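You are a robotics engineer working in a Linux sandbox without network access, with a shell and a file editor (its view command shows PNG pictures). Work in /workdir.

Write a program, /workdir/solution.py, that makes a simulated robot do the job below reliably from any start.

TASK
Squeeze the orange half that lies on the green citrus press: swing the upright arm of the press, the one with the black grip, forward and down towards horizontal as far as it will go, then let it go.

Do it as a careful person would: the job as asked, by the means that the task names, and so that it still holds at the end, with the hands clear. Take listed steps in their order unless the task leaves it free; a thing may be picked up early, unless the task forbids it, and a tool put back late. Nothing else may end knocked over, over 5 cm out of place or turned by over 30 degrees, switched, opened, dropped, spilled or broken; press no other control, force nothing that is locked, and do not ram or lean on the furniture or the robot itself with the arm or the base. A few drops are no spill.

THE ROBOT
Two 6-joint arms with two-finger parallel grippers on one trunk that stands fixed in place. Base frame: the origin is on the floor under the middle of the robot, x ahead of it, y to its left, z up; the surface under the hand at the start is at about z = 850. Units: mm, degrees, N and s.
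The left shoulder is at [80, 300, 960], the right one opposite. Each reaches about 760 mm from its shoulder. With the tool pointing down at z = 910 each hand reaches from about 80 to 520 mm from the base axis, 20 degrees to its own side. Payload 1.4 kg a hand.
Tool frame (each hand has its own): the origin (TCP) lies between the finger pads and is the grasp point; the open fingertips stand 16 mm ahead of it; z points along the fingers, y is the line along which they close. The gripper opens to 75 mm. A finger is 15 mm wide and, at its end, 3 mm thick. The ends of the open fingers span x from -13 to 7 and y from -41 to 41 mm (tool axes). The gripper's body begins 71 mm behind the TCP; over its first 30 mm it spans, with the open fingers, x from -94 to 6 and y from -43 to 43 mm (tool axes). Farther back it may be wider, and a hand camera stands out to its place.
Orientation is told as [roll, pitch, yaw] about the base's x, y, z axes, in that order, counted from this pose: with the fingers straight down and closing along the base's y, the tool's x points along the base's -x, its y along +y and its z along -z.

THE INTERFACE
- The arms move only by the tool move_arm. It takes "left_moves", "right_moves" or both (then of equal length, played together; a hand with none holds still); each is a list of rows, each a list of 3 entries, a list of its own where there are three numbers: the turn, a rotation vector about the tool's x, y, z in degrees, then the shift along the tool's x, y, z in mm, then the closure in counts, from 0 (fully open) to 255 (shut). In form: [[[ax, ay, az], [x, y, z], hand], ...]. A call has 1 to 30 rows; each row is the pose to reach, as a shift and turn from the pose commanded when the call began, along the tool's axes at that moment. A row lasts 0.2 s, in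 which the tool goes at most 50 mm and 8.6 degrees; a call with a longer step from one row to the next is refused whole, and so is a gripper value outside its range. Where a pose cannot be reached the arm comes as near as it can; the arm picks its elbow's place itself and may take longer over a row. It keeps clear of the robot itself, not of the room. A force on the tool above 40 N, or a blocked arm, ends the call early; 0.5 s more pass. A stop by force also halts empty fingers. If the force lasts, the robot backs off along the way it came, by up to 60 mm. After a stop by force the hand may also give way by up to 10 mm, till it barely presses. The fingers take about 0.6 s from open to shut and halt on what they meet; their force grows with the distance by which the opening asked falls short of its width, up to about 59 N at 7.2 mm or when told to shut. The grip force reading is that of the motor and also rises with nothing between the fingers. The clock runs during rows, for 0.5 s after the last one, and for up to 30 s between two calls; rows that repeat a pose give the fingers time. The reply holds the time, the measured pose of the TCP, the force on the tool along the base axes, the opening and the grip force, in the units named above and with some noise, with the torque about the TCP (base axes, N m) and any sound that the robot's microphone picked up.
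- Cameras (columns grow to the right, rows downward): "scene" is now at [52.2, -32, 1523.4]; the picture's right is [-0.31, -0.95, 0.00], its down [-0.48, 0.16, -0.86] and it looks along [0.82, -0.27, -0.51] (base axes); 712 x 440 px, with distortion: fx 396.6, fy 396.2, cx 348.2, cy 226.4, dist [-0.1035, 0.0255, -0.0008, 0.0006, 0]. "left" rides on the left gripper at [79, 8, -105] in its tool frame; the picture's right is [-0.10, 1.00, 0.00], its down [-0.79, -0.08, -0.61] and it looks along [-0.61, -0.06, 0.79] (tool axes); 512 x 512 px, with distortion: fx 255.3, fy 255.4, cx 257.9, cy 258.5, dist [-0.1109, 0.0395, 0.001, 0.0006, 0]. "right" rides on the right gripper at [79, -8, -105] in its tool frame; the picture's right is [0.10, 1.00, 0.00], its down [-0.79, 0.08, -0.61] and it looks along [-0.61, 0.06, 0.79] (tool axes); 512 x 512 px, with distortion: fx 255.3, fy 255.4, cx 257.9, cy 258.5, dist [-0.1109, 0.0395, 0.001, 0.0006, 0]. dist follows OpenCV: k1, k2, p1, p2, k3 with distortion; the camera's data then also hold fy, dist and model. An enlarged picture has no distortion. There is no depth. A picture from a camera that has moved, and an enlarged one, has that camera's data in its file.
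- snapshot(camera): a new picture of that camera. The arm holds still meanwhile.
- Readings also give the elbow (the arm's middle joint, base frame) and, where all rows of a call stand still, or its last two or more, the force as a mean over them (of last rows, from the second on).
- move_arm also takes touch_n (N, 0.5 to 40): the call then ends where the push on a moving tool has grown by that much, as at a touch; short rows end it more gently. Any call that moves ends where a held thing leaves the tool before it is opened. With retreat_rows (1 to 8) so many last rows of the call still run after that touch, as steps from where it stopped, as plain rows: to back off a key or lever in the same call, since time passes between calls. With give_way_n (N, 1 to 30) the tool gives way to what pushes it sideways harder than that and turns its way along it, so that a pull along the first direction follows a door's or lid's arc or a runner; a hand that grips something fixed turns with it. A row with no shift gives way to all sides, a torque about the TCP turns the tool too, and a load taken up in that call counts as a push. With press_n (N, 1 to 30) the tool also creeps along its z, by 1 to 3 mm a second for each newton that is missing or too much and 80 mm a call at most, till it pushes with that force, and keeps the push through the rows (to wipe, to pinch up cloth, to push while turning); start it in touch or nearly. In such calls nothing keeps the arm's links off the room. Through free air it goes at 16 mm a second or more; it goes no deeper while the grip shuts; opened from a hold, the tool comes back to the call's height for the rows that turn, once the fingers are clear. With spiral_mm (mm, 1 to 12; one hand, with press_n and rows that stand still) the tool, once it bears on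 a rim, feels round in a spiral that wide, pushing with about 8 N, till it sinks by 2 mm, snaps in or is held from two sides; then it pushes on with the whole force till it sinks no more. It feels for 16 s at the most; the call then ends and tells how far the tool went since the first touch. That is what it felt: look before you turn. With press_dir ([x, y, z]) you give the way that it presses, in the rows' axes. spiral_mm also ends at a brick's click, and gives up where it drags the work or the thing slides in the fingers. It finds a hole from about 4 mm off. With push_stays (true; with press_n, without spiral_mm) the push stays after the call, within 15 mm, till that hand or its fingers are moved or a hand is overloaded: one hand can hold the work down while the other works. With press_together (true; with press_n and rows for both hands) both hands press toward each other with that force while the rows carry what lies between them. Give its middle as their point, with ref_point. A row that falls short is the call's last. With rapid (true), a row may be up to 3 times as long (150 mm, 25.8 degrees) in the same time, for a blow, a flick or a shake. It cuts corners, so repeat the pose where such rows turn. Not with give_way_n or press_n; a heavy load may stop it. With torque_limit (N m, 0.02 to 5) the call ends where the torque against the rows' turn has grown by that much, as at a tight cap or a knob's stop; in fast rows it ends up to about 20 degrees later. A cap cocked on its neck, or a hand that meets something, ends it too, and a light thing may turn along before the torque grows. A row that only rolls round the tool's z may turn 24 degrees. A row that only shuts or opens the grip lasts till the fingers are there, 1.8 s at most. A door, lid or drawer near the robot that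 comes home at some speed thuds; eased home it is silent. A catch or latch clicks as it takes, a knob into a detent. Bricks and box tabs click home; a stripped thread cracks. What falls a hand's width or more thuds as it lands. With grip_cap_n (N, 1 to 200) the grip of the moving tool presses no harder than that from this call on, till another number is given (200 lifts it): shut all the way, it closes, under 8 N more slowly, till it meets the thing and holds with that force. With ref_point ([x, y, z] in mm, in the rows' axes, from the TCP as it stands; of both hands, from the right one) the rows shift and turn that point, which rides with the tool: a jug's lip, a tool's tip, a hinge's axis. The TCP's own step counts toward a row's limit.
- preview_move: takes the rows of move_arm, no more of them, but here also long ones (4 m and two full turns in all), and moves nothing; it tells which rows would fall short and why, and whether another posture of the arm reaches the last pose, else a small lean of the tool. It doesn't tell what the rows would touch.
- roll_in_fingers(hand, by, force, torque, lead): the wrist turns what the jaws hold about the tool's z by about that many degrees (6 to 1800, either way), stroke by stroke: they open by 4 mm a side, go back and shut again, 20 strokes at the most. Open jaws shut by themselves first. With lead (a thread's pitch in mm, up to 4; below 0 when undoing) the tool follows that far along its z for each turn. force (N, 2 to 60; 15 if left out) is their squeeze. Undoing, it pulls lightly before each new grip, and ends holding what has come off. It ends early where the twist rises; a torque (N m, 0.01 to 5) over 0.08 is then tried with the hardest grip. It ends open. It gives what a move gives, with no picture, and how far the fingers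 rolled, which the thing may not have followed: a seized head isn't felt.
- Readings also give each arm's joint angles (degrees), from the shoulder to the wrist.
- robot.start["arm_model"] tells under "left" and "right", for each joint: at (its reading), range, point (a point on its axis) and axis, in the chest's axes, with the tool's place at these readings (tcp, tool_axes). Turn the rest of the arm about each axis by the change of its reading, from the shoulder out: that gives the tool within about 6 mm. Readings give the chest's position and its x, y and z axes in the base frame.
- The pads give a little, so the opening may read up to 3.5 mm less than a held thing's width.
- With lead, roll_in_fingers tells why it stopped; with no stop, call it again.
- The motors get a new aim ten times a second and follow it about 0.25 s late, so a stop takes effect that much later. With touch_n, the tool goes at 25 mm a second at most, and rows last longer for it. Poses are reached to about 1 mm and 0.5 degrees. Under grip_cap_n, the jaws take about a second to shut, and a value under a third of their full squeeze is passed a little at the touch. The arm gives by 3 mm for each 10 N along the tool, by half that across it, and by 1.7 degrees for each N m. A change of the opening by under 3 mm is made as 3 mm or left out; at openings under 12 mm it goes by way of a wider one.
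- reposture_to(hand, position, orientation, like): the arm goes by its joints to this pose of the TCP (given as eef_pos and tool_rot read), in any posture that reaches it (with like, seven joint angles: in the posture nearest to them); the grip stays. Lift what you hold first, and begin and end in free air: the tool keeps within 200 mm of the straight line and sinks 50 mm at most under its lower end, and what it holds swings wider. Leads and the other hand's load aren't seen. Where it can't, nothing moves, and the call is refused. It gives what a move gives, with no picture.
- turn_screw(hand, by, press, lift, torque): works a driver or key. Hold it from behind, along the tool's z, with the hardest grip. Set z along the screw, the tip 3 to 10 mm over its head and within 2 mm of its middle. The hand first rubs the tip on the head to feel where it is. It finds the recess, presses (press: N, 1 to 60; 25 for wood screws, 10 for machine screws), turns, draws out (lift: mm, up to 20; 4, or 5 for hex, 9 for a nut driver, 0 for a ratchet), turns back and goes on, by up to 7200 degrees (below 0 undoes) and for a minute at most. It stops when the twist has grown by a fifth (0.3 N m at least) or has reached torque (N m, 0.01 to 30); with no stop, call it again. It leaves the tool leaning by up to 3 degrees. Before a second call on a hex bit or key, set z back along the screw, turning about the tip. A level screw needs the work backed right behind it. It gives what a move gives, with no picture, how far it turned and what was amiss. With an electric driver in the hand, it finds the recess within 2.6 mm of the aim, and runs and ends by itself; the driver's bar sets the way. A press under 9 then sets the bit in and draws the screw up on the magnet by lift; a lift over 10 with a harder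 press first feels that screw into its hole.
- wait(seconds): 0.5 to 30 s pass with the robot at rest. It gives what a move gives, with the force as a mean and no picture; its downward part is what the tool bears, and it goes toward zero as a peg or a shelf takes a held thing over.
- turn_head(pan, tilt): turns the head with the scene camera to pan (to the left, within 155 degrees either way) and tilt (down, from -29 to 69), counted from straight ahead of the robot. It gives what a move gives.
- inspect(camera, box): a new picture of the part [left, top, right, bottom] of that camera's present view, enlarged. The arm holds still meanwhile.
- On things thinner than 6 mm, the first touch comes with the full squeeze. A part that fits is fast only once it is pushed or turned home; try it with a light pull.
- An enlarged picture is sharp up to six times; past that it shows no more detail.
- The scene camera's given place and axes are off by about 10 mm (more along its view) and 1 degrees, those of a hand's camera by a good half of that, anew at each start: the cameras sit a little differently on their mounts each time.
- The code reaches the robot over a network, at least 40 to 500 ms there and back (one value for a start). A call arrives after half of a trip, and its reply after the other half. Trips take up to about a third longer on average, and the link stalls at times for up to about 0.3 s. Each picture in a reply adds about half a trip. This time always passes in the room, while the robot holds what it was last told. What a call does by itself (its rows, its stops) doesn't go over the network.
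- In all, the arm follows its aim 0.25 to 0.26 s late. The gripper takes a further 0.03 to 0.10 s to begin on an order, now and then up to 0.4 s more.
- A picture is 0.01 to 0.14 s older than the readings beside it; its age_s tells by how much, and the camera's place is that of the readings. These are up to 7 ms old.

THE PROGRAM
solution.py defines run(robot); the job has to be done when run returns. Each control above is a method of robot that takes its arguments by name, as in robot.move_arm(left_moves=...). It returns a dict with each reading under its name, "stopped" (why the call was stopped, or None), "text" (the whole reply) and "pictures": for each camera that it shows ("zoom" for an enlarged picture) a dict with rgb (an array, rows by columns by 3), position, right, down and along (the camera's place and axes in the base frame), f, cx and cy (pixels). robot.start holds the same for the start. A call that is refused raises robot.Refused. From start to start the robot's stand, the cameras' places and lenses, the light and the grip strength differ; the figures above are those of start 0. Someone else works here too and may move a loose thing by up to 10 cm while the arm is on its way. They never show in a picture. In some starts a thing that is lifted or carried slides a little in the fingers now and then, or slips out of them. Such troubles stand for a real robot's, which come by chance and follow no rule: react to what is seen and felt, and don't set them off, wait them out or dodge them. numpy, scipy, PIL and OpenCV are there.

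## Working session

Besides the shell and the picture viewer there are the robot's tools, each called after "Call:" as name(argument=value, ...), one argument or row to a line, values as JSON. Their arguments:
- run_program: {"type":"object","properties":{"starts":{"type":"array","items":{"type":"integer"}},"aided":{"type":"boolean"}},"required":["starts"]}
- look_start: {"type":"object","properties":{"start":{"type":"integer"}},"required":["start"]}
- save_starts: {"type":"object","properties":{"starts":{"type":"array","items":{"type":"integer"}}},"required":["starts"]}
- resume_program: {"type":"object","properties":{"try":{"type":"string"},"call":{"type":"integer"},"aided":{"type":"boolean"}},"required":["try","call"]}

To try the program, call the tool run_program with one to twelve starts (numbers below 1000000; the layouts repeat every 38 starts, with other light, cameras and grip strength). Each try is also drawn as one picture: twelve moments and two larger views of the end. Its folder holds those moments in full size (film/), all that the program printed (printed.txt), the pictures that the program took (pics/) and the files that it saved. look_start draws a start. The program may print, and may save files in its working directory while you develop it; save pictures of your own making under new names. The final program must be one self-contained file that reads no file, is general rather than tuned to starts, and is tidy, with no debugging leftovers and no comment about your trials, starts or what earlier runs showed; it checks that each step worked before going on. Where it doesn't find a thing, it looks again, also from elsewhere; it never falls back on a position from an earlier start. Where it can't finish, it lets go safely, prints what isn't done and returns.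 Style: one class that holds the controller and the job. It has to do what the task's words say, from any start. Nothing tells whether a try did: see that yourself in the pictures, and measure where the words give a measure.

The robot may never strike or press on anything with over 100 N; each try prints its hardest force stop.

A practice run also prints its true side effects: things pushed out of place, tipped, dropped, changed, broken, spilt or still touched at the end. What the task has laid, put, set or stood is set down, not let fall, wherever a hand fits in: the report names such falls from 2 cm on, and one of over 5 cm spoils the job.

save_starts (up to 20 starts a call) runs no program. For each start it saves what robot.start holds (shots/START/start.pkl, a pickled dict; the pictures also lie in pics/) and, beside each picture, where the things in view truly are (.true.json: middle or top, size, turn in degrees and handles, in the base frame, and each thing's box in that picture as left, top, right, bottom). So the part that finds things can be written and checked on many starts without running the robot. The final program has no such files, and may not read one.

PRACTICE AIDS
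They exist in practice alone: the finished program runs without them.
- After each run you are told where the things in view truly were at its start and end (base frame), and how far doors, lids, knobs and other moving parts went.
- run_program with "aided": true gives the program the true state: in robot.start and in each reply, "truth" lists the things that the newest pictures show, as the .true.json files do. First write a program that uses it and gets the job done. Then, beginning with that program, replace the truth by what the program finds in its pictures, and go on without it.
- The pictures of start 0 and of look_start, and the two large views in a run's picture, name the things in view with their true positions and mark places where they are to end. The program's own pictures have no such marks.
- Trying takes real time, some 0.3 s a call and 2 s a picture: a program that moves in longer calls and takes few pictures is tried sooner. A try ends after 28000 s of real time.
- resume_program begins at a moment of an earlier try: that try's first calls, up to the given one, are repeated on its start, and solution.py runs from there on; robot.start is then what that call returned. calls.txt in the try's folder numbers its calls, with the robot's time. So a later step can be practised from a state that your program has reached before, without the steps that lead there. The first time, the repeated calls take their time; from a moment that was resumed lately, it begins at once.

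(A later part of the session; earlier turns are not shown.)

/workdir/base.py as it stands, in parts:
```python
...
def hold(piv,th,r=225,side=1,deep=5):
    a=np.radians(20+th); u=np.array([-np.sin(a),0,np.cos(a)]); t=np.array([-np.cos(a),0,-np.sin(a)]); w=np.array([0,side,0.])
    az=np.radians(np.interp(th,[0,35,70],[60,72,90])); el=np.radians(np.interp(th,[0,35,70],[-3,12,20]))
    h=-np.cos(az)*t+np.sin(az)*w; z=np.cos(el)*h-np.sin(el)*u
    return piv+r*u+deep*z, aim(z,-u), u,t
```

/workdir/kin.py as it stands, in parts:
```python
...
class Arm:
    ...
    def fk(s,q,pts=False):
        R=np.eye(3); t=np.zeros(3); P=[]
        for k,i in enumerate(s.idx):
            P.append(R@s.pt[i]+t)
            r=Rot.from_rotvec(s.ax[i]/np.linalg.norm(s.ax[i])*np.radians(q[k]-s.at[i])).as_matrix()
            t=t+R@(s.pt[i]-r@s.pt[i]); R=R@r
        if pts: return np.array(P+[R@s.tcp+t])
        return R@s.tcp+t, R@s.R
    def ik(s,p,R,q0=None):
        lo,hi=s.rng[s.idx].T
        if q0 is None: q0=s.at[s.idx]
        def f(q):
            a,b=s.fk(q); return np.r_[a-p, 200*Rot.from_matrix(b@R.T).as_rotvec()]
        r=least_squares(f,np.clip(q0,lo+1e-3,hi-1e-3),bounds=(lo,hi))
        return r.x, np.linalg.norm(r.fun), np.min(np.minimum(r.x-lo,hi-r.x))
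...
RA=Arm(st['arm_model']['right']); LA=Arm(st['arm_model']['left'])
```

View /workdir/v.png

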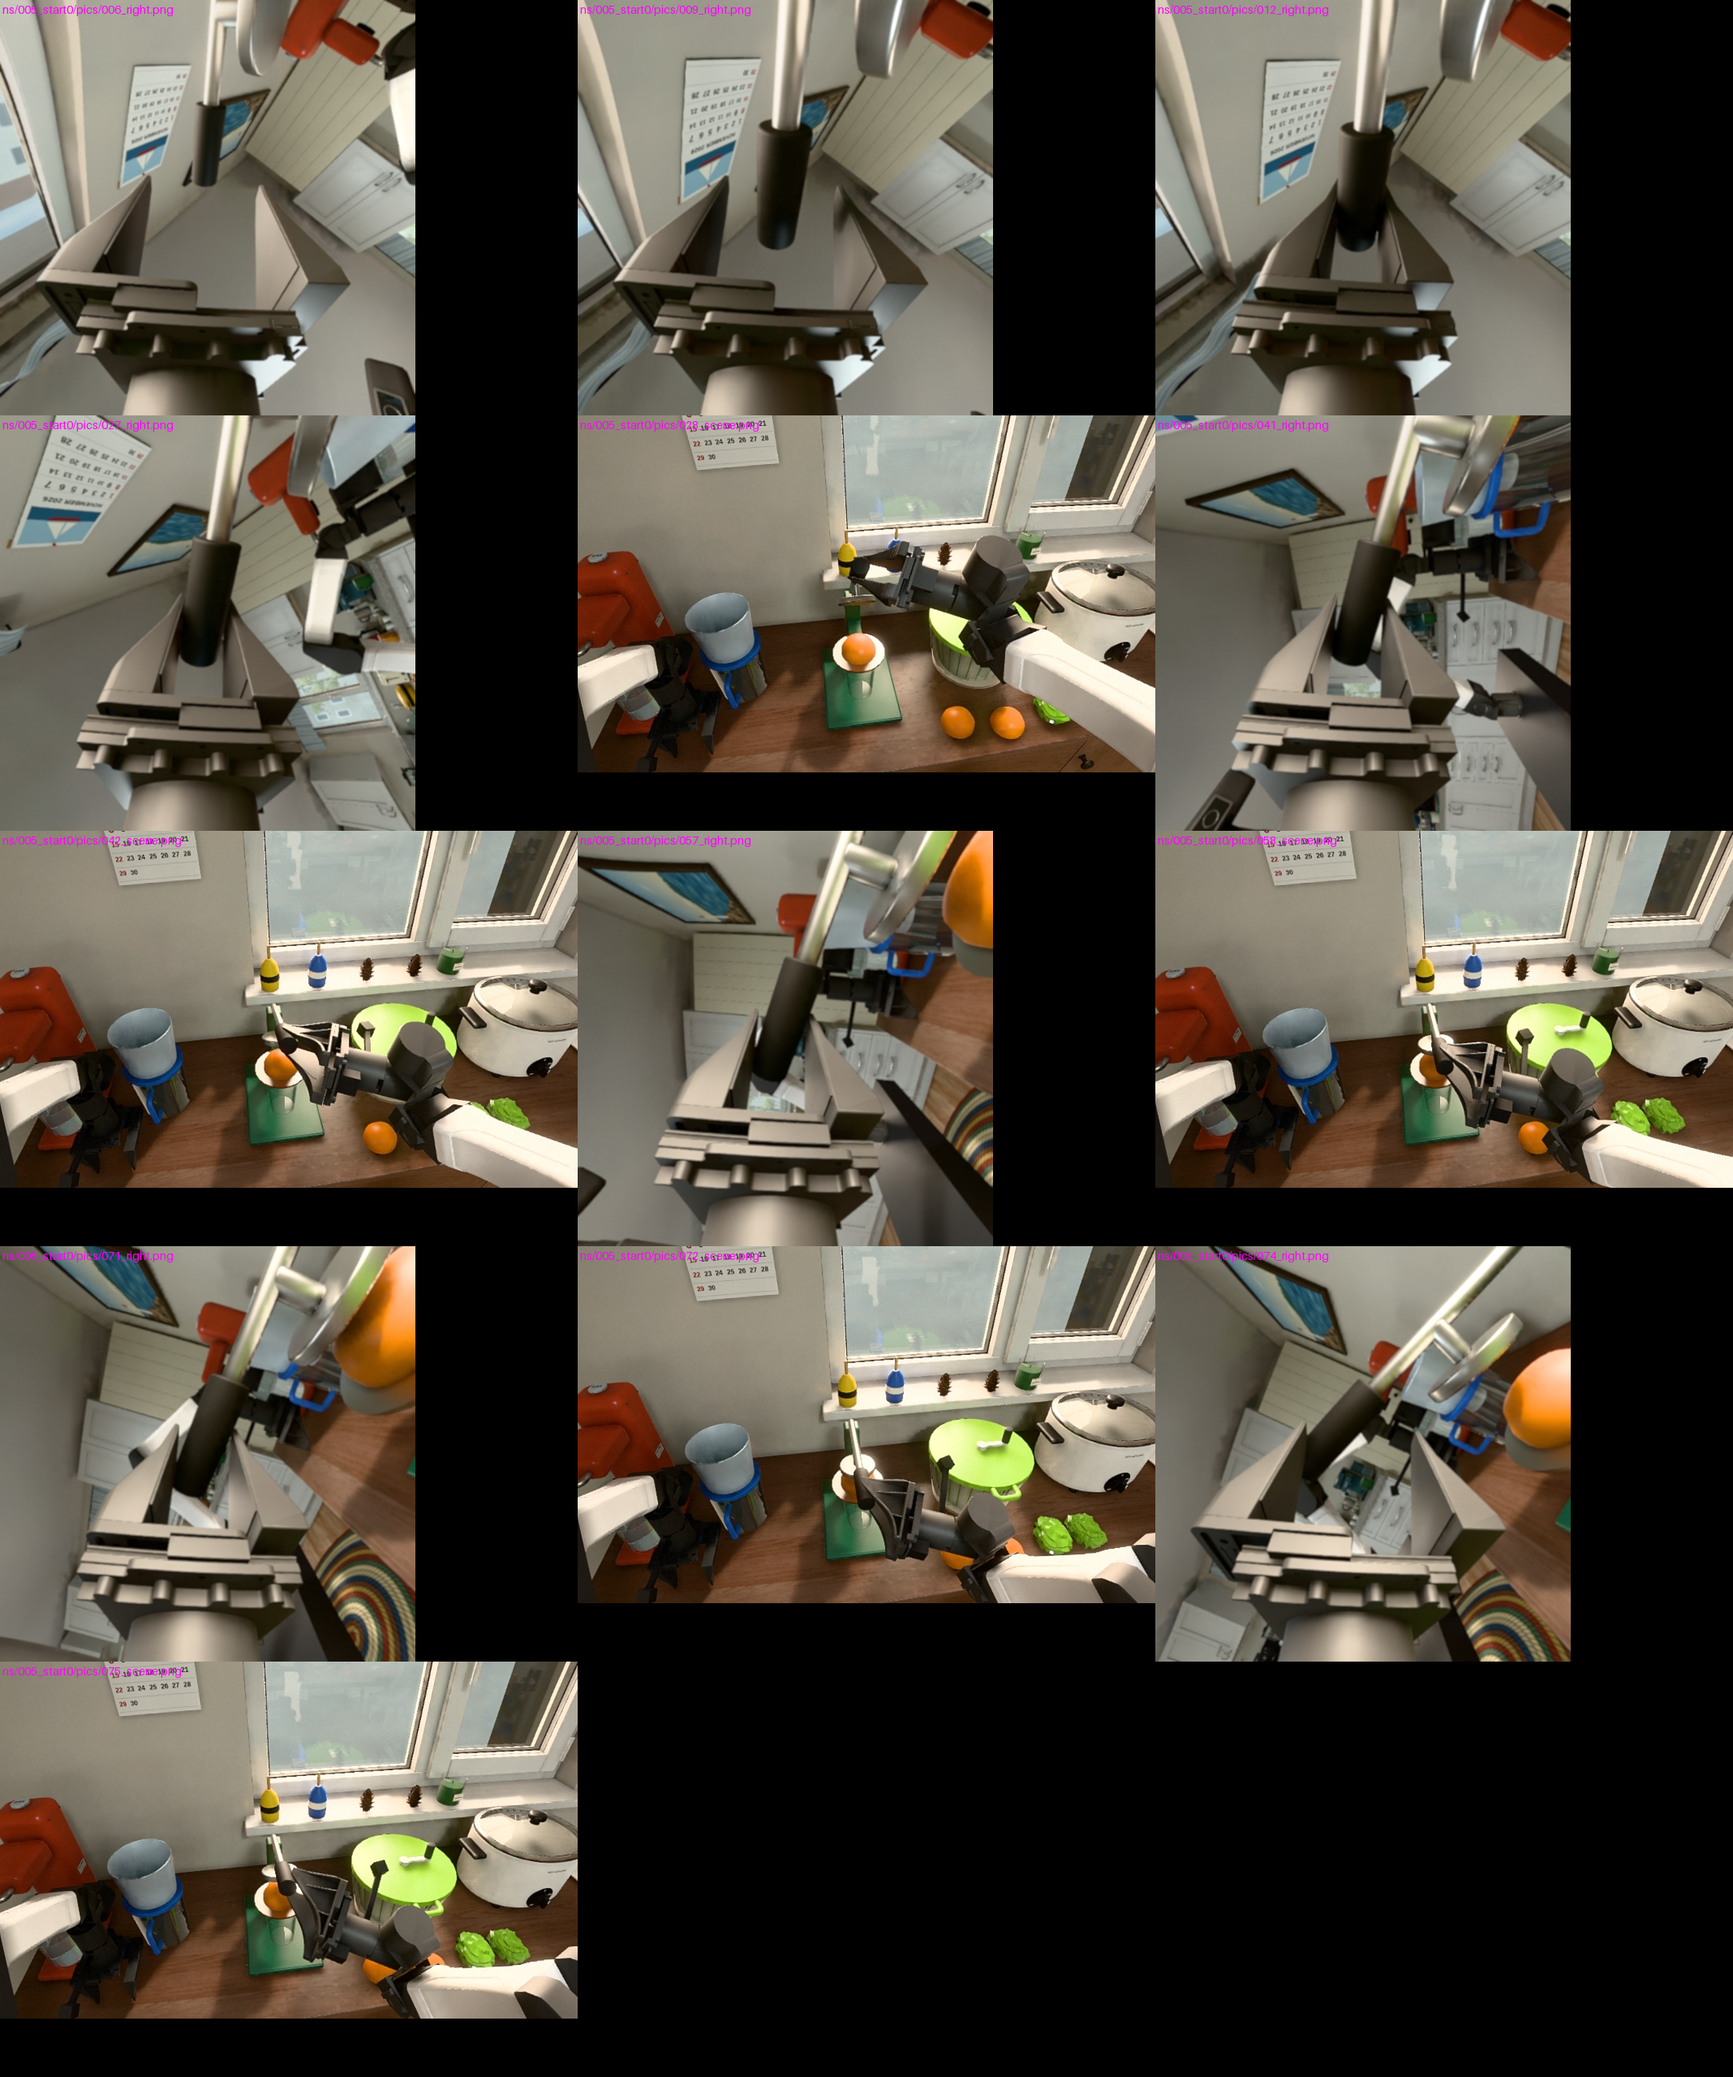

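```bash
cd /workdir; cat > dev.py <<'E'
from kin import *
from base import *
import re,sys,ast
np.set_printoptions(precision=2,suppress=True,linewidth=200)
piv=np.array([630,-65,1074.])
def jac(A,q):
    p,R=A.fk(q); J=np.zeros((6,6))
    for i in range(6):
        d=np.zeros(6); d[i]=1e-3; p2,R2=A.fk(q+d)
        J[:3,i]=(p2-p)/1000/np.radians(1e-3); J[3:,i]=Rot.from_matrix(R2@R.T).as_rotvec()/np.radians(1e-3)
    return J
T=[];D=[]
for l in open('runs/005_start0/printed.txt'):
    m=re.match(r'th(\d+) ',l) or re.match('open',l)
    if not m: continue
    th=int(m[1]) if l[0]=='t' else 76; g=lambda k: np.array(ast.literal_eval(re.search(r"\('"+k+r"', (\[.*?\])\)",l)[1]))
    q=g('joint angles')[[0,1,3,4,5,6]]; p,R,u,t=hold(piv,th)
    qc,e,_=RA.ik(p,R,q)
    tau=jac(RA,q).T@np.r_[g('force'),g('moment')]
    print(th,'dq',q-qc,'tau',tau); T.append(tau); D.append(np.radians(q-qc))
T=np.array(T);D=np.array(D)
print((T*T).sum(0)/(T*D).sum(0))
E
python3 dev.py
```

```text
5 dq [ 0.01  1.18 -1.87 -0.35  2.04  1.73] tau [-0.84  0.72 -1.41 -0.41  1.19  0.18]
10 dq [ 0.15  0.91 -1.25 -1.09  3.51  2.27] tau [-0.22  0.23 -2.13 -0.65  1.26  0.26]
15 dq [-0.09  1.02 -1.57 -1.38  3.68  2.97] tau [-0.29  0.52 -1.76 -0.55  1.16  0.24]
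20 dq [-0.12  0.72 -1.51 -1.11  3.5   2.7 ] tau [-0.74  0.85 -1.89 -0.5   1.41  0.34]
25 dq [-0.05  0.69 -1.43 -1.74  3.63  3.08] tau [-0.53  0.42 -1.78 -0.44  1.07  0.36]
30 dq [-0.18  0.6  -1.47 -1.97  3.44  3.31] tau [-0.55  0.57 -1.83 -0.37  1.05  0.35]
35 dq [-0.51  0.78 -1.87 -2.57  3.01  3.87] tau [-0.79  0.25 -2.3  -0.51  1.12  0.39]
40 dq [-0.4   0.23 -1.63 -2.55  3.37  3.43] tau [-0.57 -0.25 -1.92 -0.39  0.74  0.54]
45 dq [-0.54 -0.03 -2.02 -2.28  3.22  3.52] tau [-0.5  -0.87 -2.64 -0.64  0.78  0.61]
50 dq [-0.72 -0.39 -2.18 -2.43  2.96  3.72] tau [-0.96 -1.01 -2.98 -0.75  0.87  0.6 ]
55 dq [-0.93 -0.74 -1.7  -3.73  2.67  3.78] tau [-1.2  -0.93 -2.51 -0.51  0.69  0.68]
56 dq [-0.96 -0.78 -1.92 -3.56  2.52  3.49] tau [-1.51 -0.73 -1.96 -0.35  0.77  0.71]
58 dq [-1.01 -0.94 -2.22 -3.55  2.28  4.09] tau [-0.83 -2.51 -3.38 -1.03  0.45  0.72]
60 dq [-1.16 -1.24 -2.09 -3.81  1.97  4.37] tau [-0.68 -1.86 -2.87 -0.83  0.38  0.67]
62 dq [-1.21 -1.58 -2.   -3.72  1.8   4.12] tau [-1.59 -2.02 -2.84 -0.81  0.59  0.73]
64 dq [-1.37 -1.58 -1.87 -4.48  1.38  4.63] tau [-1.5  -2.65 -2.54 -0.85  0.38  0.8 ]
66 dq [-1.42 -2.05 -1.98 -4.38  1.2   5.2 ] tau [-1.73 -3.   -3.18 -1.12  0.47  0.79]
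68 dq [-1.57 -2.21 -1.84 -4.79  0.67  4.72] tau [-1.8  -3.19 -2.47 -1.02  0.29  0.79]
70 dq [-1.71 -2.56 -1.92 -5.02  0.4   5.4 ] tau [-1.83 -3.87 -3.29 -1.45  0.19  0.81]
72 dq [-1.39 -2.7  -1.29 -5.67  0.62  5.2 ] tau [-2.56 -3.77 -1.74 -1.14  0.34  0.82]
74 dq [-1.35 -3.   -1.12 -5.41  0.49  4.91] tau [-2.01 -3.86 -0.86 -1.16  0.01  0.89]
76 dq [-1.27 -2.72 -0.99 -5.98  0.1   4.01] tau [-1.28 -3.59 -1.09 -1.15 -0.12  0.81]
76 dq [-1.27 -2.42 -2.69 -9.48  6.1   0.31] tau [-1.51 -3.04 -3.58 -1.6   0.94  0.02]
[76.94 81.31 77.77 12.73 17.76  9.32]
```

```bash
cd /workdir; cat > solution.py <<'E'
import numpy as np
from scipy.optimize import least_squares
from scipy.spatial.transform import Rotation as Rot

UP = np.array([0.0, 0.0, 1.0])
JOINTS = [0, 1, 3, 4, 5, 6]
STIFFNESS = np.array([80.0, 80.0, 80.0, 10.0, 10.0, 10.0])
REST = 20.0
HOLD_RADIUS = 222.0
HOLD_DEPTH = 10.0

def unit(v):
    return v / np.linalg.norm(v)

def aim(z, x):
    z = unit(z); x = unit(x - z * (x @ z))
    return np.c_[x, np.cross(z, x), z]

class Job:
    def __init__(self, robot):
        self.robot = robot; self.reply = robot.start; self.closure = 0

    def choose_arm(self, side):
        self.side = side
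        self.inward = 1.0 if side == "right" else -1.0
        start = self.robot.start
        m = start["arm_model"][side]
        chest = np.array(start["chest position"])
        self.home = np.array(m["at"])[JOINTS]
        self.limits = np.array(m["range"])[JOINTS].T
        self.points = np.array(m["point"])[JOINTS] + chest
        self.axes = np.array([unit(a) for a in np.array(m["axis"])[JOINTS]])
        self.tool = np.array(m["tcp"]) + chest, Rot.from_matrix(np.array(m["tool_axes"]).T).as_matrix()
        self.command = self.measured()

    def read(self, name):
        return np.array(self.reply[f"{self.side}_{name}"])

    def measured(self):
        turn = Rot.from_euler("xyz", self.read("tool_rot"), degrees=True).as_matrix()
        return self.read("eef_pos"), turn @ np.diag([-1.0, 1.0, -1.0])

    def forward(self, q):
        R, t, points, axes = np.eye(3), np.zeros(3), [], []
        turns = Rot.from_rotvec(self.axes * np.radians(q - self.home)[:, None]).as_matrix()
        for point, axis, turn in zip(self.points, self.axes, turns):
            points.append(R @ point + t); axes.append(R @ axis)
            t = t + R @ (point - turn @ point); R = R @ turn
        p = R @ self.tool[0] + t
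        return p, R @ self.tool[1], np.cross(axes, p - np.array(points))

    def inverse(self, pose, seed):
        def miss(q):
            p, R, _ = self.forward(q)
            return np.r_[p - pose[0], 200 * Rot.from_matrix(R @ pose[1].T).as_rotvec()]
        low, high = self.limits
        fit = least_squares(miss, np.clip(seed, low + 1, high - 1), bounds=(low, high))
        return fit.x, np.linalg.norm(fit.fun)

    def play(self, poses, **options):
        for i in range(0, len(poses), 30):
            part = poses[i:i + 30]
            p0, R0 = self.command
            rows = [[Rot.from_matrix(R0.T @ R).as_rotvec(degrees=True).tolist(), (R0.T @ (p - p0)).tolist(), self.closure] for p, R in part]
            self.reply = self.robot.move_arm(**{self.side + "_moves": rows}, **options)
            if self.reply["stopped"] or "short" in self.reply["text"]:
                print("STOP", self.reply["text"])
                self.command = self.measured()
                return False
            self.command = part[-1]
        return True

    def move(self, pose, step=30.0, turn=6.0, rest=0, **options):
        (p0, R0), (p1, R1) = self.command, pose
        twist = Rot.from_matrix(R0.T @ R1).as_rotvec()
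        n = int(np.ceil(max(0.1, np.linalg.norm(p1 - p0) / step, np.degrees(np.linalg.norm(twist)) / turn)))
        poses = [(p0 + (p1 - p0) * s, R0 @ Rot.from_rotvec(twist * s).as_matrix()) for s in np.arange(1, n + 1) / n]
        return self.play(poses + [pose] * rest, **options)

    def lever_axes(self, angle):
        a = np.radians(angle)
        return -np.sin(a) * self.back + np.cos(a) * UP, -np.cos(a) * self.back - np.sin(a) * UP

    def hold_pose(self, angle):
        out, swing = self.lever_axes(angle)
        across = self.inward * np.cross(UP, self.back)
        az = np.radians(np.interp(angle, [20, 55, 90], [60, 72, 90]))
        el = np.radians(np.interp(angle, [20, 55, 90], [-3, 12, 20]))
        z = np.cos(el) * (np.sin(az) * across - np.cos(az) * swing) - np.sin(el) * out
        return self.pivot + HOLD_RADIUS * out + HOLD_DEPTH * z, aim(z, -out)

    def lever_angle(self):
        p, R = self.measured()
        arm = p - HOLD_DEPTH * R[:, 2] - self.pivot
        return np.degrees(np.arctan2(-arm @ self.back, arm @ UP))

    def pushing_pose(self, angle, push):
        q, miss = self.inverse(self.hold_pose(angle), self.read("joint angles")[JOINTS])
        torque = self.forward(q)[2] @ self.lever_axes(angle)[1] / 1000
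        give = torque / STIFFNESS
        q = np.clip(q + np.degrees(push * give), self.limits[0] + 2, self.limits[1] - 2)
        return self.forward(q)[:2], 1000 * torque @ give

    def view(self, back, side, up, az, el):
        across = self.inward * np.cross(UP, self.back)
        a, e = np.radians([az, el])
        z = np.cos(e) * (np.cos(a) * self.back + np.sin(a) * across) + np.sin(e) * UP
        return self.pivot - back * self.back - side * across + up * UP, aim(z, -UP)

    def log(self, tag, angle, push):
        out, swing = self.lever_axes(angle)
        F = np.array(self.reply.get(self.side + '_mean force', self.read('force')))
        p, R = self.measured(); hp, hR = self.hold_pose(angle)
        lv = [x['now'] + 20 for x in self.reply.get('truth', []) if x['name'] == 'citrus press lever']
        print(f"{tag} a={angle:.1f} true={lv} f={push:.1f} Ft={-F@swing:.1f} Fu={F@out:.1f} Fy={F[1]:.1f} w={self.read('grip_width')} du={(p-hp)@out:.0f} dy={(p-hp)[1]:.0f} drot={np.round(Rot.from_matrix(hR.T@R).as_rotvec(degrees=True))} lead={np.linalg.norm(p-self.command[0]):.0f}", [l for l in self.reply['text'].split('\n') if 'sound' in l or 'hear' in l])

    def run(self):
        robot = self.robot
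        self.pivot = np.array([t for t in robot.start['truth'] if t['name'] == 'citrus press lever'][0]['pivot'])
        self.back = np.array([1.0, 0, 0])
        self.choose_arm('right' if self.pivot[1] < 0 else 'left')
        robot.turn_head(pan=0, tilt=36); robot.snapshot(camera='scene')
        p, R = self.command
        self.move((np.array([300, p[1], p[2] + 100]), R))
        self.move((np.array([350, p[1], 1170.]), aim(np.array([1, 0, -.55]), -UP)))
        self.move(self.view(290, 110, 125, 20, -27), rest=2); robot.snapshot(camera=self.side)
        self.move(self.view(195, 190, 125, 52, -23), rest=2); robot.snapshot(camera=self.side)
        p, R = self.hold_pose(REST)
        self.move((p - 100 * R[:, 2], R), rest=2); robot.snapshot(camera=self.side); robot.snapshot(camera='scene')
        self.move((p, R), step=15, rest=2)
        self.log('at', self.lever_angle(), 0)
        self.closure = 255
        self.play([self.command] * 4, grip_cap_n=20)
        angle, push = self.lever_angle(), 0.0
        self.log('shut', angle, 0)
        stall = None
        for _ in range(40):
            step = 8 if angle < 78 else 3.5
            goal = angle + step
            pose, give = self.pushing_pose(goal, push)
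            if not self.move(pose, step=12, turn=3, rest=3): break
            new = self.lever_angle()
            if new - angle > 0.3 * step or stall is None: stall = push
            push += min(4, np.radians(goal - new) * HOLD_RADIUS / give)
            angle = new
            self.log(f'down c={give:.1f}', angle, push)
            if push > 30 or (angle > 80 and push > stall + 12): break
        robot.snapshot(camera=self.side); robot.snapshot(camera='scene')
        for _ in range(20):
            goal = max(REST, angle - 10)
            pose, give = self.pushing_pose(goal, push)
            if not self.move(pose, step=15, turn=3, rest=3): break
            angle = self.lever_angle()
            push = max(0, push + np.radians(goal - angle) * HOLD_RADIUS / give)
            self.log('up', angle, push)
            if goal == REST: break
        self.move(self.hold_pose(REST), step=10, rest=2)
        self.log('top', self.lever_angle(), 0)
        self.closure = 0
        self.play([self.command] * 4)
        p, R = self.command
        self.move((p - 100 * R[:, 2], R), step=20)

def run(robot):
    Job(robot).run()
E
```

```text
(no output)
```

Call:
run_program(
  starts=[0,1],
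  aided=true,
)

```text
start 0: the program ran to its end; ended at 86 s after 50 calls; force stops 0; side effects: none; picture: runs/006_start0/film.png
truly, at the start (base frame, mm): citrus press lever middle [566.0, -65.0, 1215.0], turned to -0.0 degrees (shut 0.0, open 71.0); orange half middle [400.0, -270.0, 868.0], turned 180.0 degrees; orange half middle [380.0, -380.0, 868.0], turned 180.0 degrees; filter carafe middle [558.0, 220.0, 915.0], turned 180.0 degrees; soda carafe middle [520.0, 440.0, 960.0], turned -180.0 degrees; lettuce leaf middle [400.0, -500.0, 867.0], turned 180.0 degrees; water filter funnel middle [580.0, 220.0, 1015.0], turned 180.0 degrees; top sideboard drawer middle [486.0, -300.0, 667.0], slid to 0.0 (shut 0.0, open 368.0); spinner basket middle [580.0, -370.0, 900.0], turned to 0.0 degrees (shut 0.0, open 360.0); salad spinner middle [591.0, -370.0, 917.0], turned -90.0 degrees; spinner lid middle [577.0, -370.0, 989.0], turned to -0.0 degrees (shut 0.0, open 100.0); soda maker middle [570.0, 440.0, 1030.0], turned -90.0 degrees; juice glass middle [513.0, -65.0, 908.0], turned -180.0 degrees; salad spinner crank middle [580.0, -407.0, 1016.0], turned to 0.0 degrees (shut 0.0, open 360.0); orange half middle [513.0, -65.0, 1018.0], turned -180.0 degrees; citrus press middle [543.0, -65.0, 957.0], turned -90.0 degrees
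truly, at the end (base frame, mm): citrus press lever middle [566.0, -65.0, 1215.0], turned to -0.0 degrees (shut 0.0, open 71.0); filter carafe middle [558.0, 220.0, 915.0], turned 180.0 degrees; soda carafe middle [520.0, 440.0, 960.0], turned -180.0 degrees; orange half middle [513.0, -65.0, 1018.0], turned 180.0 degrees; water filter funnel middle [580.0, 220.0, 1015.0], turned 180.0 degrees; soda maker middle [570.0, 440.0, 1030.0], turned -90.0 degrees; toy lobster buoy middle [776.0, -70.0, 1092.0], turned -104.0 degrees; toy lobster buoy middle [778.0, -198.0, 1092.0], turned -83.0 degrees; soda maker head middle [527.0, 440.0, 1135.0], slid to 0.4 (shut 0.0, open 50.0); citrus press middle [543.0, -65.0, 957.0], turned -90.0 degrees; juice glass middle [513.0, -65.0, 908.0], turned 180.0 degrees; spinner lid middle [577.0, -370.0, 989.0], turned to -0.0 degrees (shut 0.0, open 100.0); salad spinner crank middle [580.0, -407.0, 1016.0], turned to 0.0 degrees (shut 0.0, open 360.0); salad spinner middle [591.0, -370.0, 917.0], turned -90.0 degrees; orange half middle [400.0, -270.0, 868.0], turned 180.0 degrees; spinner basket middle [580.0, -370.0, 900.0], turned to 0.0 degrees (shut 0.0, open 360.0)
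truly, parts that move: citrus press lever turns from 0 (shut) to 71 (open) degrees: -0 at the start, -0 to 69.8 on the way, -0 at the end; top sideboard drawer slides from 0 (shut) to 368 (open) mm: 0 at the start, 0 to 0 on the way, 0 at the end; spinner basket turns from 0 (shut) to 360 (open) degrees: 0 at the start, 0 to 0 on the way, 0 at the end; spinner lid turns from 0 (shut) to 100 (open) degrees: -0 at the start, -0 to -0 on the way, -0 at the end; salad spinner crank turns from 0 (shut) to 360 (open) degrees: 0 at the start, 0 to 0 on the way, 0 at the end; soda maker head slides from 0 (shut) to 50 (open) mm: 0.4 at the start, 0.4 to 0.4 on the way, 0.4 at the end; left sideboard door turns from 0 (shut) to 108 (open) degrees: 0 at the start, 0 to 0 on the way, 0 at the end; soda maker gas button slides from 0 (shut) to 3 (open) mm: -0 at the start, -0 to -0 on the way, -0 at the end
down c=8.7 a=92.8 true=[89.7] f=18.2 Ft=24.3 Fu=6.2 Fy=-6.9 w=31.2 du=-6 dy=-3 drot=[ 4.  1. -0.] lead=159 []
down c=8.7 a=93.0 true=[89.7] f=19.7 Ft=26.3 Fu=6.5 Fy=-5.9 w=31.5 du=-6 dy=-3 drot=[ 4.  1. -0.] lead=171 []
down c=8.6 a=93.2 true=[89.8] f=21.2 Ft=27.7 Fu=5.6 Fy=-6.4 w=31.5 du=-6 dy=-4 drot=[4. 1. 0.] lead=183 []
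STOP time_s: 57.5
left_eef_pos: [397.3, 301.6, 875.0]
left_tool_rot: [-0.4, -0.2, 0.1]
left_force: [-1.2, -0.3, 0.9]
left_mean force: [0.1, -0.13, 0.27]
left_moment: [0.02, -0.04, -0.01]
left_grip_width: 75.0
left_finger_force: 0.0
left_joint angles: [-0.4, 27.3, 0.0, 94.8, 57.7, 89.6, -0.3]
left_elbow: [201.1, 301.1, 1195.0]
right_eef_pos: [417.2, -61.6, 1084.3]
right_tool_rot: [-98.8, 3.0, 158.5]
right_force: [-3.6, -1.8, 8.9]
right_mean force: [-8.24, -6.31, 27.91]
right_moment: [-0.21, 1.27, -0.03]
right_grip_width: 32.6
right_finger_force: 27.5
right_joint angles: [21.4, 2.5, 0.0, 148.0, -73.5, 43.2, -83.6]
right_elbow: [89.8, -288.1, 1223.9]
right joints allow a turn about the tool's z of: [200.0, -30.0]
chest position: [-0.1, -0.1, 959.9]
chest axes: [[1.0, 0.0, 0.0001], [0.0, 1.0, 0.0001], [-0.0001, -0.0001, 1.0]]
head pan, tilt: [-0.1, 36.0]
stops so far: 1
stopped in row 5 (right hand): the arm was blocked; the commanded pose is now the measured one
up a=90.8 true=[87.8] f=18.0 Ft=17.5 Fu=9.5 Fy=-7.8 w=28.6 du=-2 dy=-7 drot=[-4. -1.  7.] lead=157 []
up a=87.5 true=[85.1] f=15.1 Ft=14.6 Fu=7.0 Fy=-10.4 w=27.9 du=-3 dy=-6 drot=[-3. -1.  5.] lead=132 []
up a=83.0 true=[80.8] f=12.6 Ft=12.2 Fu=7.6 Fy=-10.4 w=27.7 du=-5 dy=-5 drot=[-3. -1.  4.] lead=109 []
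up a=76.2 true=[74.1] f=11.2 Ft=9.9 Fu=7.4 Fy=-10.5 w=27.5 du=-6 dy=-4 drot=[-2.  1.  2.] lead=95 []
up a=68.5 true=[66.8] f=10.0 Ft=8.5 Fu=6.8 Fy=-8.6 w=27.5 du=-6 dy=-3 drot=[-2.  2.  1.] lead=80 []
up a=59.8 true=[58.8] f=9.3 Ft=7.1 Fu=6.4 Fy=-7.6 w=27.3 du=-5 dy=-2 drot=[-1.  2.  0.] lead=69 []
up a=50.9 true=[50.2] f=8.6 Ft=5.5 Fu=6.1 Fy=-7.5 w=27.1 du=-5 dy=0 drot=[-1.  2. -0.] lead=56 []
up a=42.0 true=[41.7] f=7.7 Ft=3.0 Fu=4.7 Fy=-7.4 w=26.6 du=-5 dy=2 drot=[-1.  2. -1.] lead=42 []
up a=33.0 true=[33.0] f=6.6 Ft=0.6 Fu=3.1 Fy=-6.5 w=26.4 du=-4 dy=3 drot=[-1.  2. -1.] lead=30 []
up a=24.2 true=[24.3] f=5.3 Ft=-1.3 Fu=2.4 Fy=-6.5 w=26.4 du=-4 dy=5 drot=[-1.  2. -1.] lead=22 []
up a=20.8 true=[21.0] f=4.4 Ft=-2.5 Fu=1.6 Fy=-6.2 w=26.2 du=-4 dy=5 drot=[-0.  2. -1.] lead=18 []
top a=19.5 true=[20.0] f=0.0 Ft=-0.2 Fu=4.0 Fy=-3.2 w=26.4 du=-4 dy=4 drot=[ 1.  2. -2.] lead=7 []

start 1: the program ran to its end; ended at 86 s after 48 calls; force stops 0; side effects: none; picture: runs/006_start1/film.png
truly, at the start (base frame, mm): citrus press lever middle [616.0, 35.0, 1215.0], turned to -0.0 degrees (shut 0.0, open 71.0); orange half middle [430.0, -280.0, 868.0], turned 180.0 degrees; lettuce leaf middle [450.0, -400.0, 867.0], turned 180.0 degrees; filter carafe middle [608.0, 320.0, 915.0], turned 180.0 degrees; lettuce leaf middle [450.0, -490.0, 867.0], turned -180.0 degrees; water filter funnel middle [630.0, 320.0, 1015.0], turned 180.0 degrees; soda carafe middle [570.0, 540.0, 960.0], turned -180.0 degrees; juice glass middle [563.0, 35.0, 908.0], turned -180.0 degrees; spinner basket middle [630.0, -270.0, 900.0], turned to 0.0 degrees (shut 0.0, open 360.0); top sideboard drawer middle [536.0, -200.0, 667.0], slid to 0.0 (shut 0.0, open 368.0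); orange half middle [563.0, 35.0, 1018.0], turned -180.0 degrees; salad spinner middle [641.0, -270.0, 917.0], turned -90.0 degrees; citrus press middle [593.0, 35.0, 957.0], turned -90.0 degrees; spinner lid middle [627.0, -270.0, 989.0], turned to -0.0 degrees (shut 0.0, open 100.0); salad spinner crank middle [630.0, -307.0, 1016.0], turned to 0.0 degrees (shut 0.0, open 360.0); soda maker head middle [577.0, 540.0, 1135.0], slid to 0.4 (shut 0.0, open 50.0)
truly, at the end (base frame, mm): citrus press lever middle [615.0, 35.0, 1215.0], turned to -0.0 degrees (shut 0.0, open 71.0); orange half middle [430.0, -280.0, 868.0], turned 180.0 degrees; lettuce leaf middle [450.0, -400.0, 867.0], turned 180.0 degrees; orange half middle [450.0, -170.0, 868.0], turned 180.0 degrees; orange half middle [563.0, 35.0, 1018.0], turned 180.0 degrees; lettuce leaf middle [450.0, -490.0, 867.0], turned -180.0 degrees; toy lobster buoy middle [826.0, 30.0, 1092.0], turned -104.0 degrees; water filter funnel middle [630.0, 320.0, 1015.0], turned 180.0 degrees; citrus press middle [592.0, 35.0, 957.0], turned -90.0 degrees; juice glass middle [562.0, 35.0, 908.0], turned 180.0 degrees; spinner basket middle [630.0, -270.0, 900.0], turned to 0.0 degrees (shut 0.0, open 360.0); top sideboard drawer middle [536.0, -200.0, 667.0], slid to 0.0 (shut 0.0, open 368.0); salad spinner middle [641.0, -270.0, 917.0], turned -90.0 degrees; spinner lid middle [627.0, -270.0, 989.0], turned to -0.0 degrees (shut 0.0, open 100.0); toy lobster buoy middle [828.0, -98.0, 1092.0], turned -83.0 degrees; salad spinner crank middle [630.0, -307.0, 1016.0], turned to 0.0 degrees (shut 0.0, open 360.0)
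truly, parts that move: citrus press lever turns from 0 (shut) to 71 (open) degrees: -0 at the start, -0 to 69.7 on the way, -0 at the end; spinner basket turns from 0 (shut) to 360 (open) degrees: 0 at the start, 0 to 0 on the way, 0 at the end; top sideboard drawer slides from 0 (shut) to 368 (open) mm: 0 at the start, 0 to 0 on the way, 0 at the end; spinner lid turns from 0 (shut) to 100 (open) degrees: -0 at the start, -0 to -0 on the way, -0 at the end; salad spinner crank turns from 0 (shut) to 360 (open) degrees: 0 at the start, 0 to 0 on the way, 0 at the end; soda maker head slides from 0 (shut) to 50 (open) mm: 0.4 at the start, 0.4 to 0.4 on the way, 0.4 at the end; slow cooker heat dial turns from 210 (shut) to 0 (open) degrees: 210 at the start, 210 to 210 on the way, 210 at the end
.9
right_finger_force: 0.1
right_joint angles: [0.4, 8.0, 0.0, 118.4, 53.5, 90.1, -0.2]
right_elbow: [117.0, -300.1, 1221.0]
left joints allow a turn about the tool's z of: [30.0, -200.0]
chest position: [-0.1, 0.0, 960.0]
chest axes: [[1.0, 0.0001, 0.0001], [-0.0001, 1.0, 0.0], [-0.0001, 0.0, 1.0]]
head pan, tilt: [-0.1, 36.0]
stops so far: 1
stopped in row 5 (left hand): the arm was blocked; the commanded pose is now the measured one
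up a=86.4 true=[86.0] f=18.2 Ft=16.6 Fu=5.2 Fy=2.8 w=29.4 du=1 dy=-2 drot=[ 3. -3. -4.] lead=169 []
up a=82.2 true=[82.6] f=15.9 Ft=14.0 Fu=3.5 Fy=5.1 w=29.0 du=0 dy=-3 drot=[ 3. -3. -3.] lead=146 []
up a=76.0 true=[77.1] f=14.3 Ft=12.7 Fu=5.8 Fy=5.2 w=28.1 du=2 dy=-3 drot=[ 3. -3.  0.] lead=128 []
up a=68.6 true=[69.3] f=13.1 Ft=11.0 Fu=6.1 Fy=5.0 w=26.4 du=2 dy=-4 drot=[ 3. -2.  2.] lead=113 []
up a=61.0 true=[61.3] f=11.8 Ft=8.7 Fu=5.8 Fy=4.7 w=26.4 du=3 dy=-5 drot=[ 3. -2.  2.] lead=96 []
up a=53.4 true=[53.2] f=10.3 Ft=6.7 Fu=5.0 Fy=4.3 w=26.1 du=3 dy=-6 drot=[ 4. -2.  1.] lead=76 []
up a=45.3 true=[44.6] f=9.0 Ft=3.2 Fu=4.9 Fy=5.2 w=26.1 du=4 dy=-7 drot=[ 4. -1.  1.] lead=58 []
up a=37.0 true=[35.8] f=7.4 Ft=0.3 Fu=3.9 Fy=5.7 w=26.1 du=4 dy=-8 drot=[ 3. -0.  1.] lead=41 []
up a=29.1 true=[27.3] f=5.2 Ft=0.7 Fu=3.4 Fy=4.1 w=25.7 du=4 dy=-8 drot=[3. 0. 1.] lead=25 []
up a=22.1 true=[20.0] f=2.9 Ft=-7.4 Fu=3.1 Fy=5.9 w=25.7 du=3 dy=-9 drot=[2. 1. 0.] lead=12 []
top a=21.6 true=[20.0] f=0.0 Ft=-2.0 Fu=4.1 Fy=3.1 w=25.7 du=3 dy=-7 drot=[2. 1. 1.] lead=10 []
STOP time_s: 84.0
left_eef_pos: [601.3, 19.7, 1285.5]
left_tool_rot: [119.8, -66.7, 177.4]
left_force: [2.2, -0.9, 2.8]
left_mean force: [2.59, -0.69, 2.68]
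left_moment: [0.04, 0.04, -0.03]
left_grip_width: 74.6
left_finger_force: 0.1
left_joint angles: [16.2, 34.1, 0.0, 48.0, -9.0, 42.7, -7.9]
left_elbow: [221.0, 253.0, 1179.1]
left hand out of reach, approached as far as the arm can: row 1 (row 1: the arm is stretched; short by 0.0 mm and 4.0 degrees)
right_eef_pos: [306.1, -299.0, 883.9]
right_tool_rot: [-0.1, -0.1, 0.5]
right_force: [-0.4, -0.5, -0.1]
right_mean force: [0.2, 0.07, 0.0]
right_moment: [-0.01, -0.02, -0.01]
right_grip_width: 74.9
right_finger_force: 0.0
right_joint angles: [0.3, 8.0, 0.0, 118.4, 53.5, 90.1, -0.2]
right_elbow: [117.0, -300.1, 1221.0]
left joints allow a turn about the tool's z of: [100.0, -120.0]
chest position: [0.0, 0.0, 960.0]
chest axes: [[1.0, 0.0, 0.0], [0.0, 1.0, 0.0], [0.0, 0.0, 1.0]]
head pan, tilt: [-0.1, 36.0]
stops so far: 1
```

```bash
cd /workdir; ls runs; for s in 0 1; do echo "== $s"; grep -E '^(at|shut|down|stopped|.*hand (out|would))' runs/006_start$s/printed.txt; done
```

```text
003_start0
004_start0
005_start0
006_start0
006_start1
== 0
at a=20.8 true=[20.0] f=0.0 Ft=-7.4 Fu=-2.1 Fy=-2.2 w=75.0 du=-3 dy=1 drot=[ 0. -0.  0.] lead=4 []
shut a=19.9 true=[20.0] f=0.0 Ft=-4.7 Fu=-0.6 Fy=-1.2 w=26.6 du=-4 dy=-1 drot=[ 1. -0. -0.] lead=4 []
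down c=3.6 a=25.0 true=[25.0] f=3.1 Ft=11.6 Fu=1.3 Fy=3.4 w=26.8 du=-3 dy=-2 drot=[ 2. -0. -1.] lead=12 []
down c=4.0 a=30.7 true=[30.3] f=5.4 Ft=11.0 Fu=0.3 Fy=2.1 w=26.8 du=-4 dy=-1 drot=[ 2. -0. -0.] lead=23 []
down c=4.5 a=36.9 true=[36.4] f=6.9 Ft=11.4 Fu=0.2 Fy=0.5 w=26.8 du=-4 dy=-2 drot=[ 2.  0. -0.] lead=35 []
down c=5.1 a=43.4 true=[42.9] f=8.0 Ft=11.6 Fu=-0.1 Fy=-0.8 w=27.1 du=-4 dy=-3 drot=[2. 0. 0.] lead=47 []
down c=6.0 a=50.1 true=[49.5] f=8.9 Ft=11.1 Fu=0.1 Fy=-0.8 w=27.1 du=-4 dy=-3 drot=[ 1.  0. -0.] lead=59 []
down c=6.9 a=56.9 true=[56.3] f=9.5 Ft=10.1 Fu=-0.1 Fy=-2.1 w=27.3 du=-4 dy=-2 drot=[1. 0. 0.] lead=70 []
down c=7.7 a=64.3 true=[63.6] f=9.8 Ft=11.4 Fu=0.2 Fy=-2.3 w=27.1 du=-5 dy=-2 drot=[1. 1. 1.] lead=78 []
down c=8.4 a=71.7 true=[70.7] f=10.2 Ft=11.5 Fu=0.4 Fy=-2.3 w=27.3 du=-4 dy=-3 drot=[1. 0. 1.] lead=86 []
down c=8.9 a=78.9 true=[77.9] f=10.5 Ft=12.0 Fu=2.1 Fy=-4.8 w=27.5 du=-4 dy=-4 drot=[1. 0. 1.] lead=93 []
down c=9.0 a=81.8 true=[80.8] f=10.8 Ft=12.3 Fu=2.1 Fy=-5.3 w=27.5 du=-4 dy=-4 drot=[1. 1. 1.] lead=97 []
down c=9.1 a=85.1 true=[83.8] f=10.8 Ft=12.8 Fu=3.0 Fy=-6.7 w=27.5 du=-5 dy=-4 drot=[1. 0. 1.] lead=98 []
down c=9.2 a=88.1 true=[87.1] f=11.0 Ft=12.3 Fu=3.0 Fy=-7.4 w=27.5 du=-4 dy=-4 drot=[1. 1. 1.] lead=101 []
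down c=9.1 a=91.0 true=[89.3] f=11.3 Ft=14.6 Fu=2.1 Fy=-5.8 w=27.5 du=-5 dy=-4 drot=[1. 1. 2.] lead=103 ['heard: thud']
down c=8.8 a=91.7 true=[89.6] f=12.5 Ft=18.0 Fu=4.2 Fy=-5.7 w=29.3 du=-6 dy=-3 drot=[3. 1. 0.] lead=112 []
down c=8.8 a=91.8 true=[89.6] f=14.0 Ft=19.5 Fu=4.5 Fy=-5.8 w=30.1 du=-6 dy=-3 drot=[ 4.  1. -0.] lead=124 []
down c=8.8 a=92.3 true=[89.6] f=15.3 Ft=21.2 Fu=4.7 Fy=-5.8 w=30.1 du=-6 dy=-3 drot=[4. 1. 0.] lead=135 []
down c=8.7 a=92.7 true=[89.7] f=16.7 Ft=22.3 Fu=5.0 Fy=-6.6 w=30.8 du=-6 dy=-4 drot=[4. 1. 0.] lead=147 []
down c=8.7 a=92.8 true=[89.7] f=18.2 Ft=24.3 Fu=6.2 Fy=-6.9 w=31.2 du=-6 dy=-3 drot=[ 4.  1. -0.] lead=159 []
down c=8.7 a=93.0 true=[89.7] f=19.7 Ft=26.3 Fu=6.5 Fy=-5.9 w=31.5 du=-6 dy=-3 drot=[ 4.  1. -0.] lead=171 []
down c=8.6 a=93.2 true=[89.8] f=21.2 Ft=27.7 Fu=5.6 Fy=-6.4 w=31.5 du=-6 dy=-4 drot=[4. 1. 0.] lead=183 []
stopped in row 5 (right hand): the arm was blocked; the commanded pose is now the measured one
== 1
at a=20.5 true=[20.0] f=0.0 Ft=-10.2 Fu=-1.8 Fy=3.6 w=74.9 du=7 dy=3 drot=[-0. -1. -0.] lead=7 []
shut a=21.3 true=[20.0] f=0.0 Ft=-3.3 Fu=0.5 Fy=1.1 w=26.4 du=2 dy=-3 drot=[ 1. -0.  0.] lead=6 []
down c=3.8 a=27.3 true=[26.2] f=2.0 Ft=12.6 Fu=0.4 Fy=-5.4 w=26.1 du=4 dy=-2 drot=[-1. -1.  2.] lead=9 []
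down c=4.3 a=33.5 true=[32.8] f=3.6 Ft=12.2 Fu=-1.1 Fy=-4.9 w=26.1 du=5 dy=-1 drot=[-2. -1.  2.] lead=19 []
down c=5.0 a=39.7 true=[39.3] f=5.0 Ft=11.8 Fu=-1.5 Fy=-4.4 w=26.1 du=5 dy=-3 drot=[-1. -1.  2.] lead=30 []
down c=5.9 a=45.8 true=[45.8] f=6.3 Ft=11.3 Fu=-1.9 Fy=-3.6 w=26.4 du=5 dy=-3 drot=[-1. -1.  3.] lead=43 []
down c=6.8 a=52.2 true=[52.8] f=7.2 Ft=11.1 Fu=-3.0 Fy=-4.1 w=26.4 du=4 dy=-3 drot=[-0. -1.  3.] lead=56 []
down c=7.7 a=58.4 true=[59.5] f=8.1 Ft=11.1 Fu=-3.2 Fy=-3.3 w=26.4 du=3 dy=-3 drot=[-0. -1.  3.] lead=67 []
down c=8.5 a=64.6 true=[66.1] f=8.9 Ft=11.7 Fu=-4.5 Fy=-3.8 w=26.4 du=3 dy=-2 drot=[-1. -1.  3.] lead=79 []
down c=9.1 a=70.6 true=[72.4] f=9.8 Ft=11.7 Fu=-4.5 Fy=-3.4 w=26.4 du=1 dy=-2 drot=[-1. -0.  4.] lead=91 []
down c=9.6 a=76.1 true=[78.3] f=10.8 Ft=12.2 Fu=-3.0 Fy=-3.0 w=26.7 du=1 dy=-1 drot=[-0. -0.  4.] lead=104 []
down c=9.9 a=81.2 true=[83.9] f=11.9 Ft=12.4 Fu=-2.3 Fy=-1.7 w=26.7 du=-0 dy=-0 drot=[-1.  1.  4.] lead=117 []
down c=9.9 a=82.4 true=[85.0] f=12.8 Ft=13.1 Fu=-2.1 Fy=-1.7 w=26.7 du=-1 dy=-0 drot=[-1.  1.  4.] lead=126 []
down c=9.9 a=83.7 true=[86.4] f=13.7 Ft=12.9 Fu=-1.2 Fy=-1.3 w=26.7 du=-1 dy=-0 drot=[-1.  1.  4.] lead=134 []
down c=9.9 a=85.4 true=[88.0] f=14.4 Ft=13.3 Fu=-0.2 Fy=-0.4 w=27.1 du=-1 dy=-0 drot=[-1.  1.  3.] lead=141 ['heard: thud']
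down c=10.0 a=86.9 true=[88.9] f=15.2 Ft=16.0 Fu=-1.3 Fy=-0.8 w=27.1 du=-1 dy=1 drot=[-0.  1.  3.] lead=149 []
down c=9.9 a=87.4 true=[89.2] f=16.3 Ft=18.1 Fu=-0.4 Fy=-0.5 w=26.7 du=-1 dy=1 drot=[-1.  1.  3.] lead=160 []
down c=9.9 a=88.2 true=[89.3] f=17.4 Ft=18.9 Fu=-2.5 Fy=-1.2 w=26.7 du=-2 dy=0 drot=[-1.  1.  3.] lead=170 []
down c=9.9 a=89.1 true=[89.5] f=18.4 Ft=21.4 Fu=-2.2 Fy=-1.1 w=27.1 du=-3 dy=1 drot=[-1.  0.  2.] lead=179 []
down c=9.8 a=89.5 true=[89.7] f=19.6 Ft=24.2 Fu=0.3 Fy=0.0 w=27.1 du=-3 dy=1 drot=[-2.  0.  1.] lead=190 []
down c=9.8 a=89.7 true=[89.7] f=20.9 Ft=24.5 Fu=0.4 Fy=0.5 w=27.1 du=-2 dy=1 drot=[-2.  0.  1.] lead=202 []
stopped in row 5 (left hand): the arm was blocked; the commanded pose is now the measured one
left hand out of reach, approached as far as the arm can: row 1 (row 1: the arm is stretched; short by 0.0 mm and 4.0 degrees)
```

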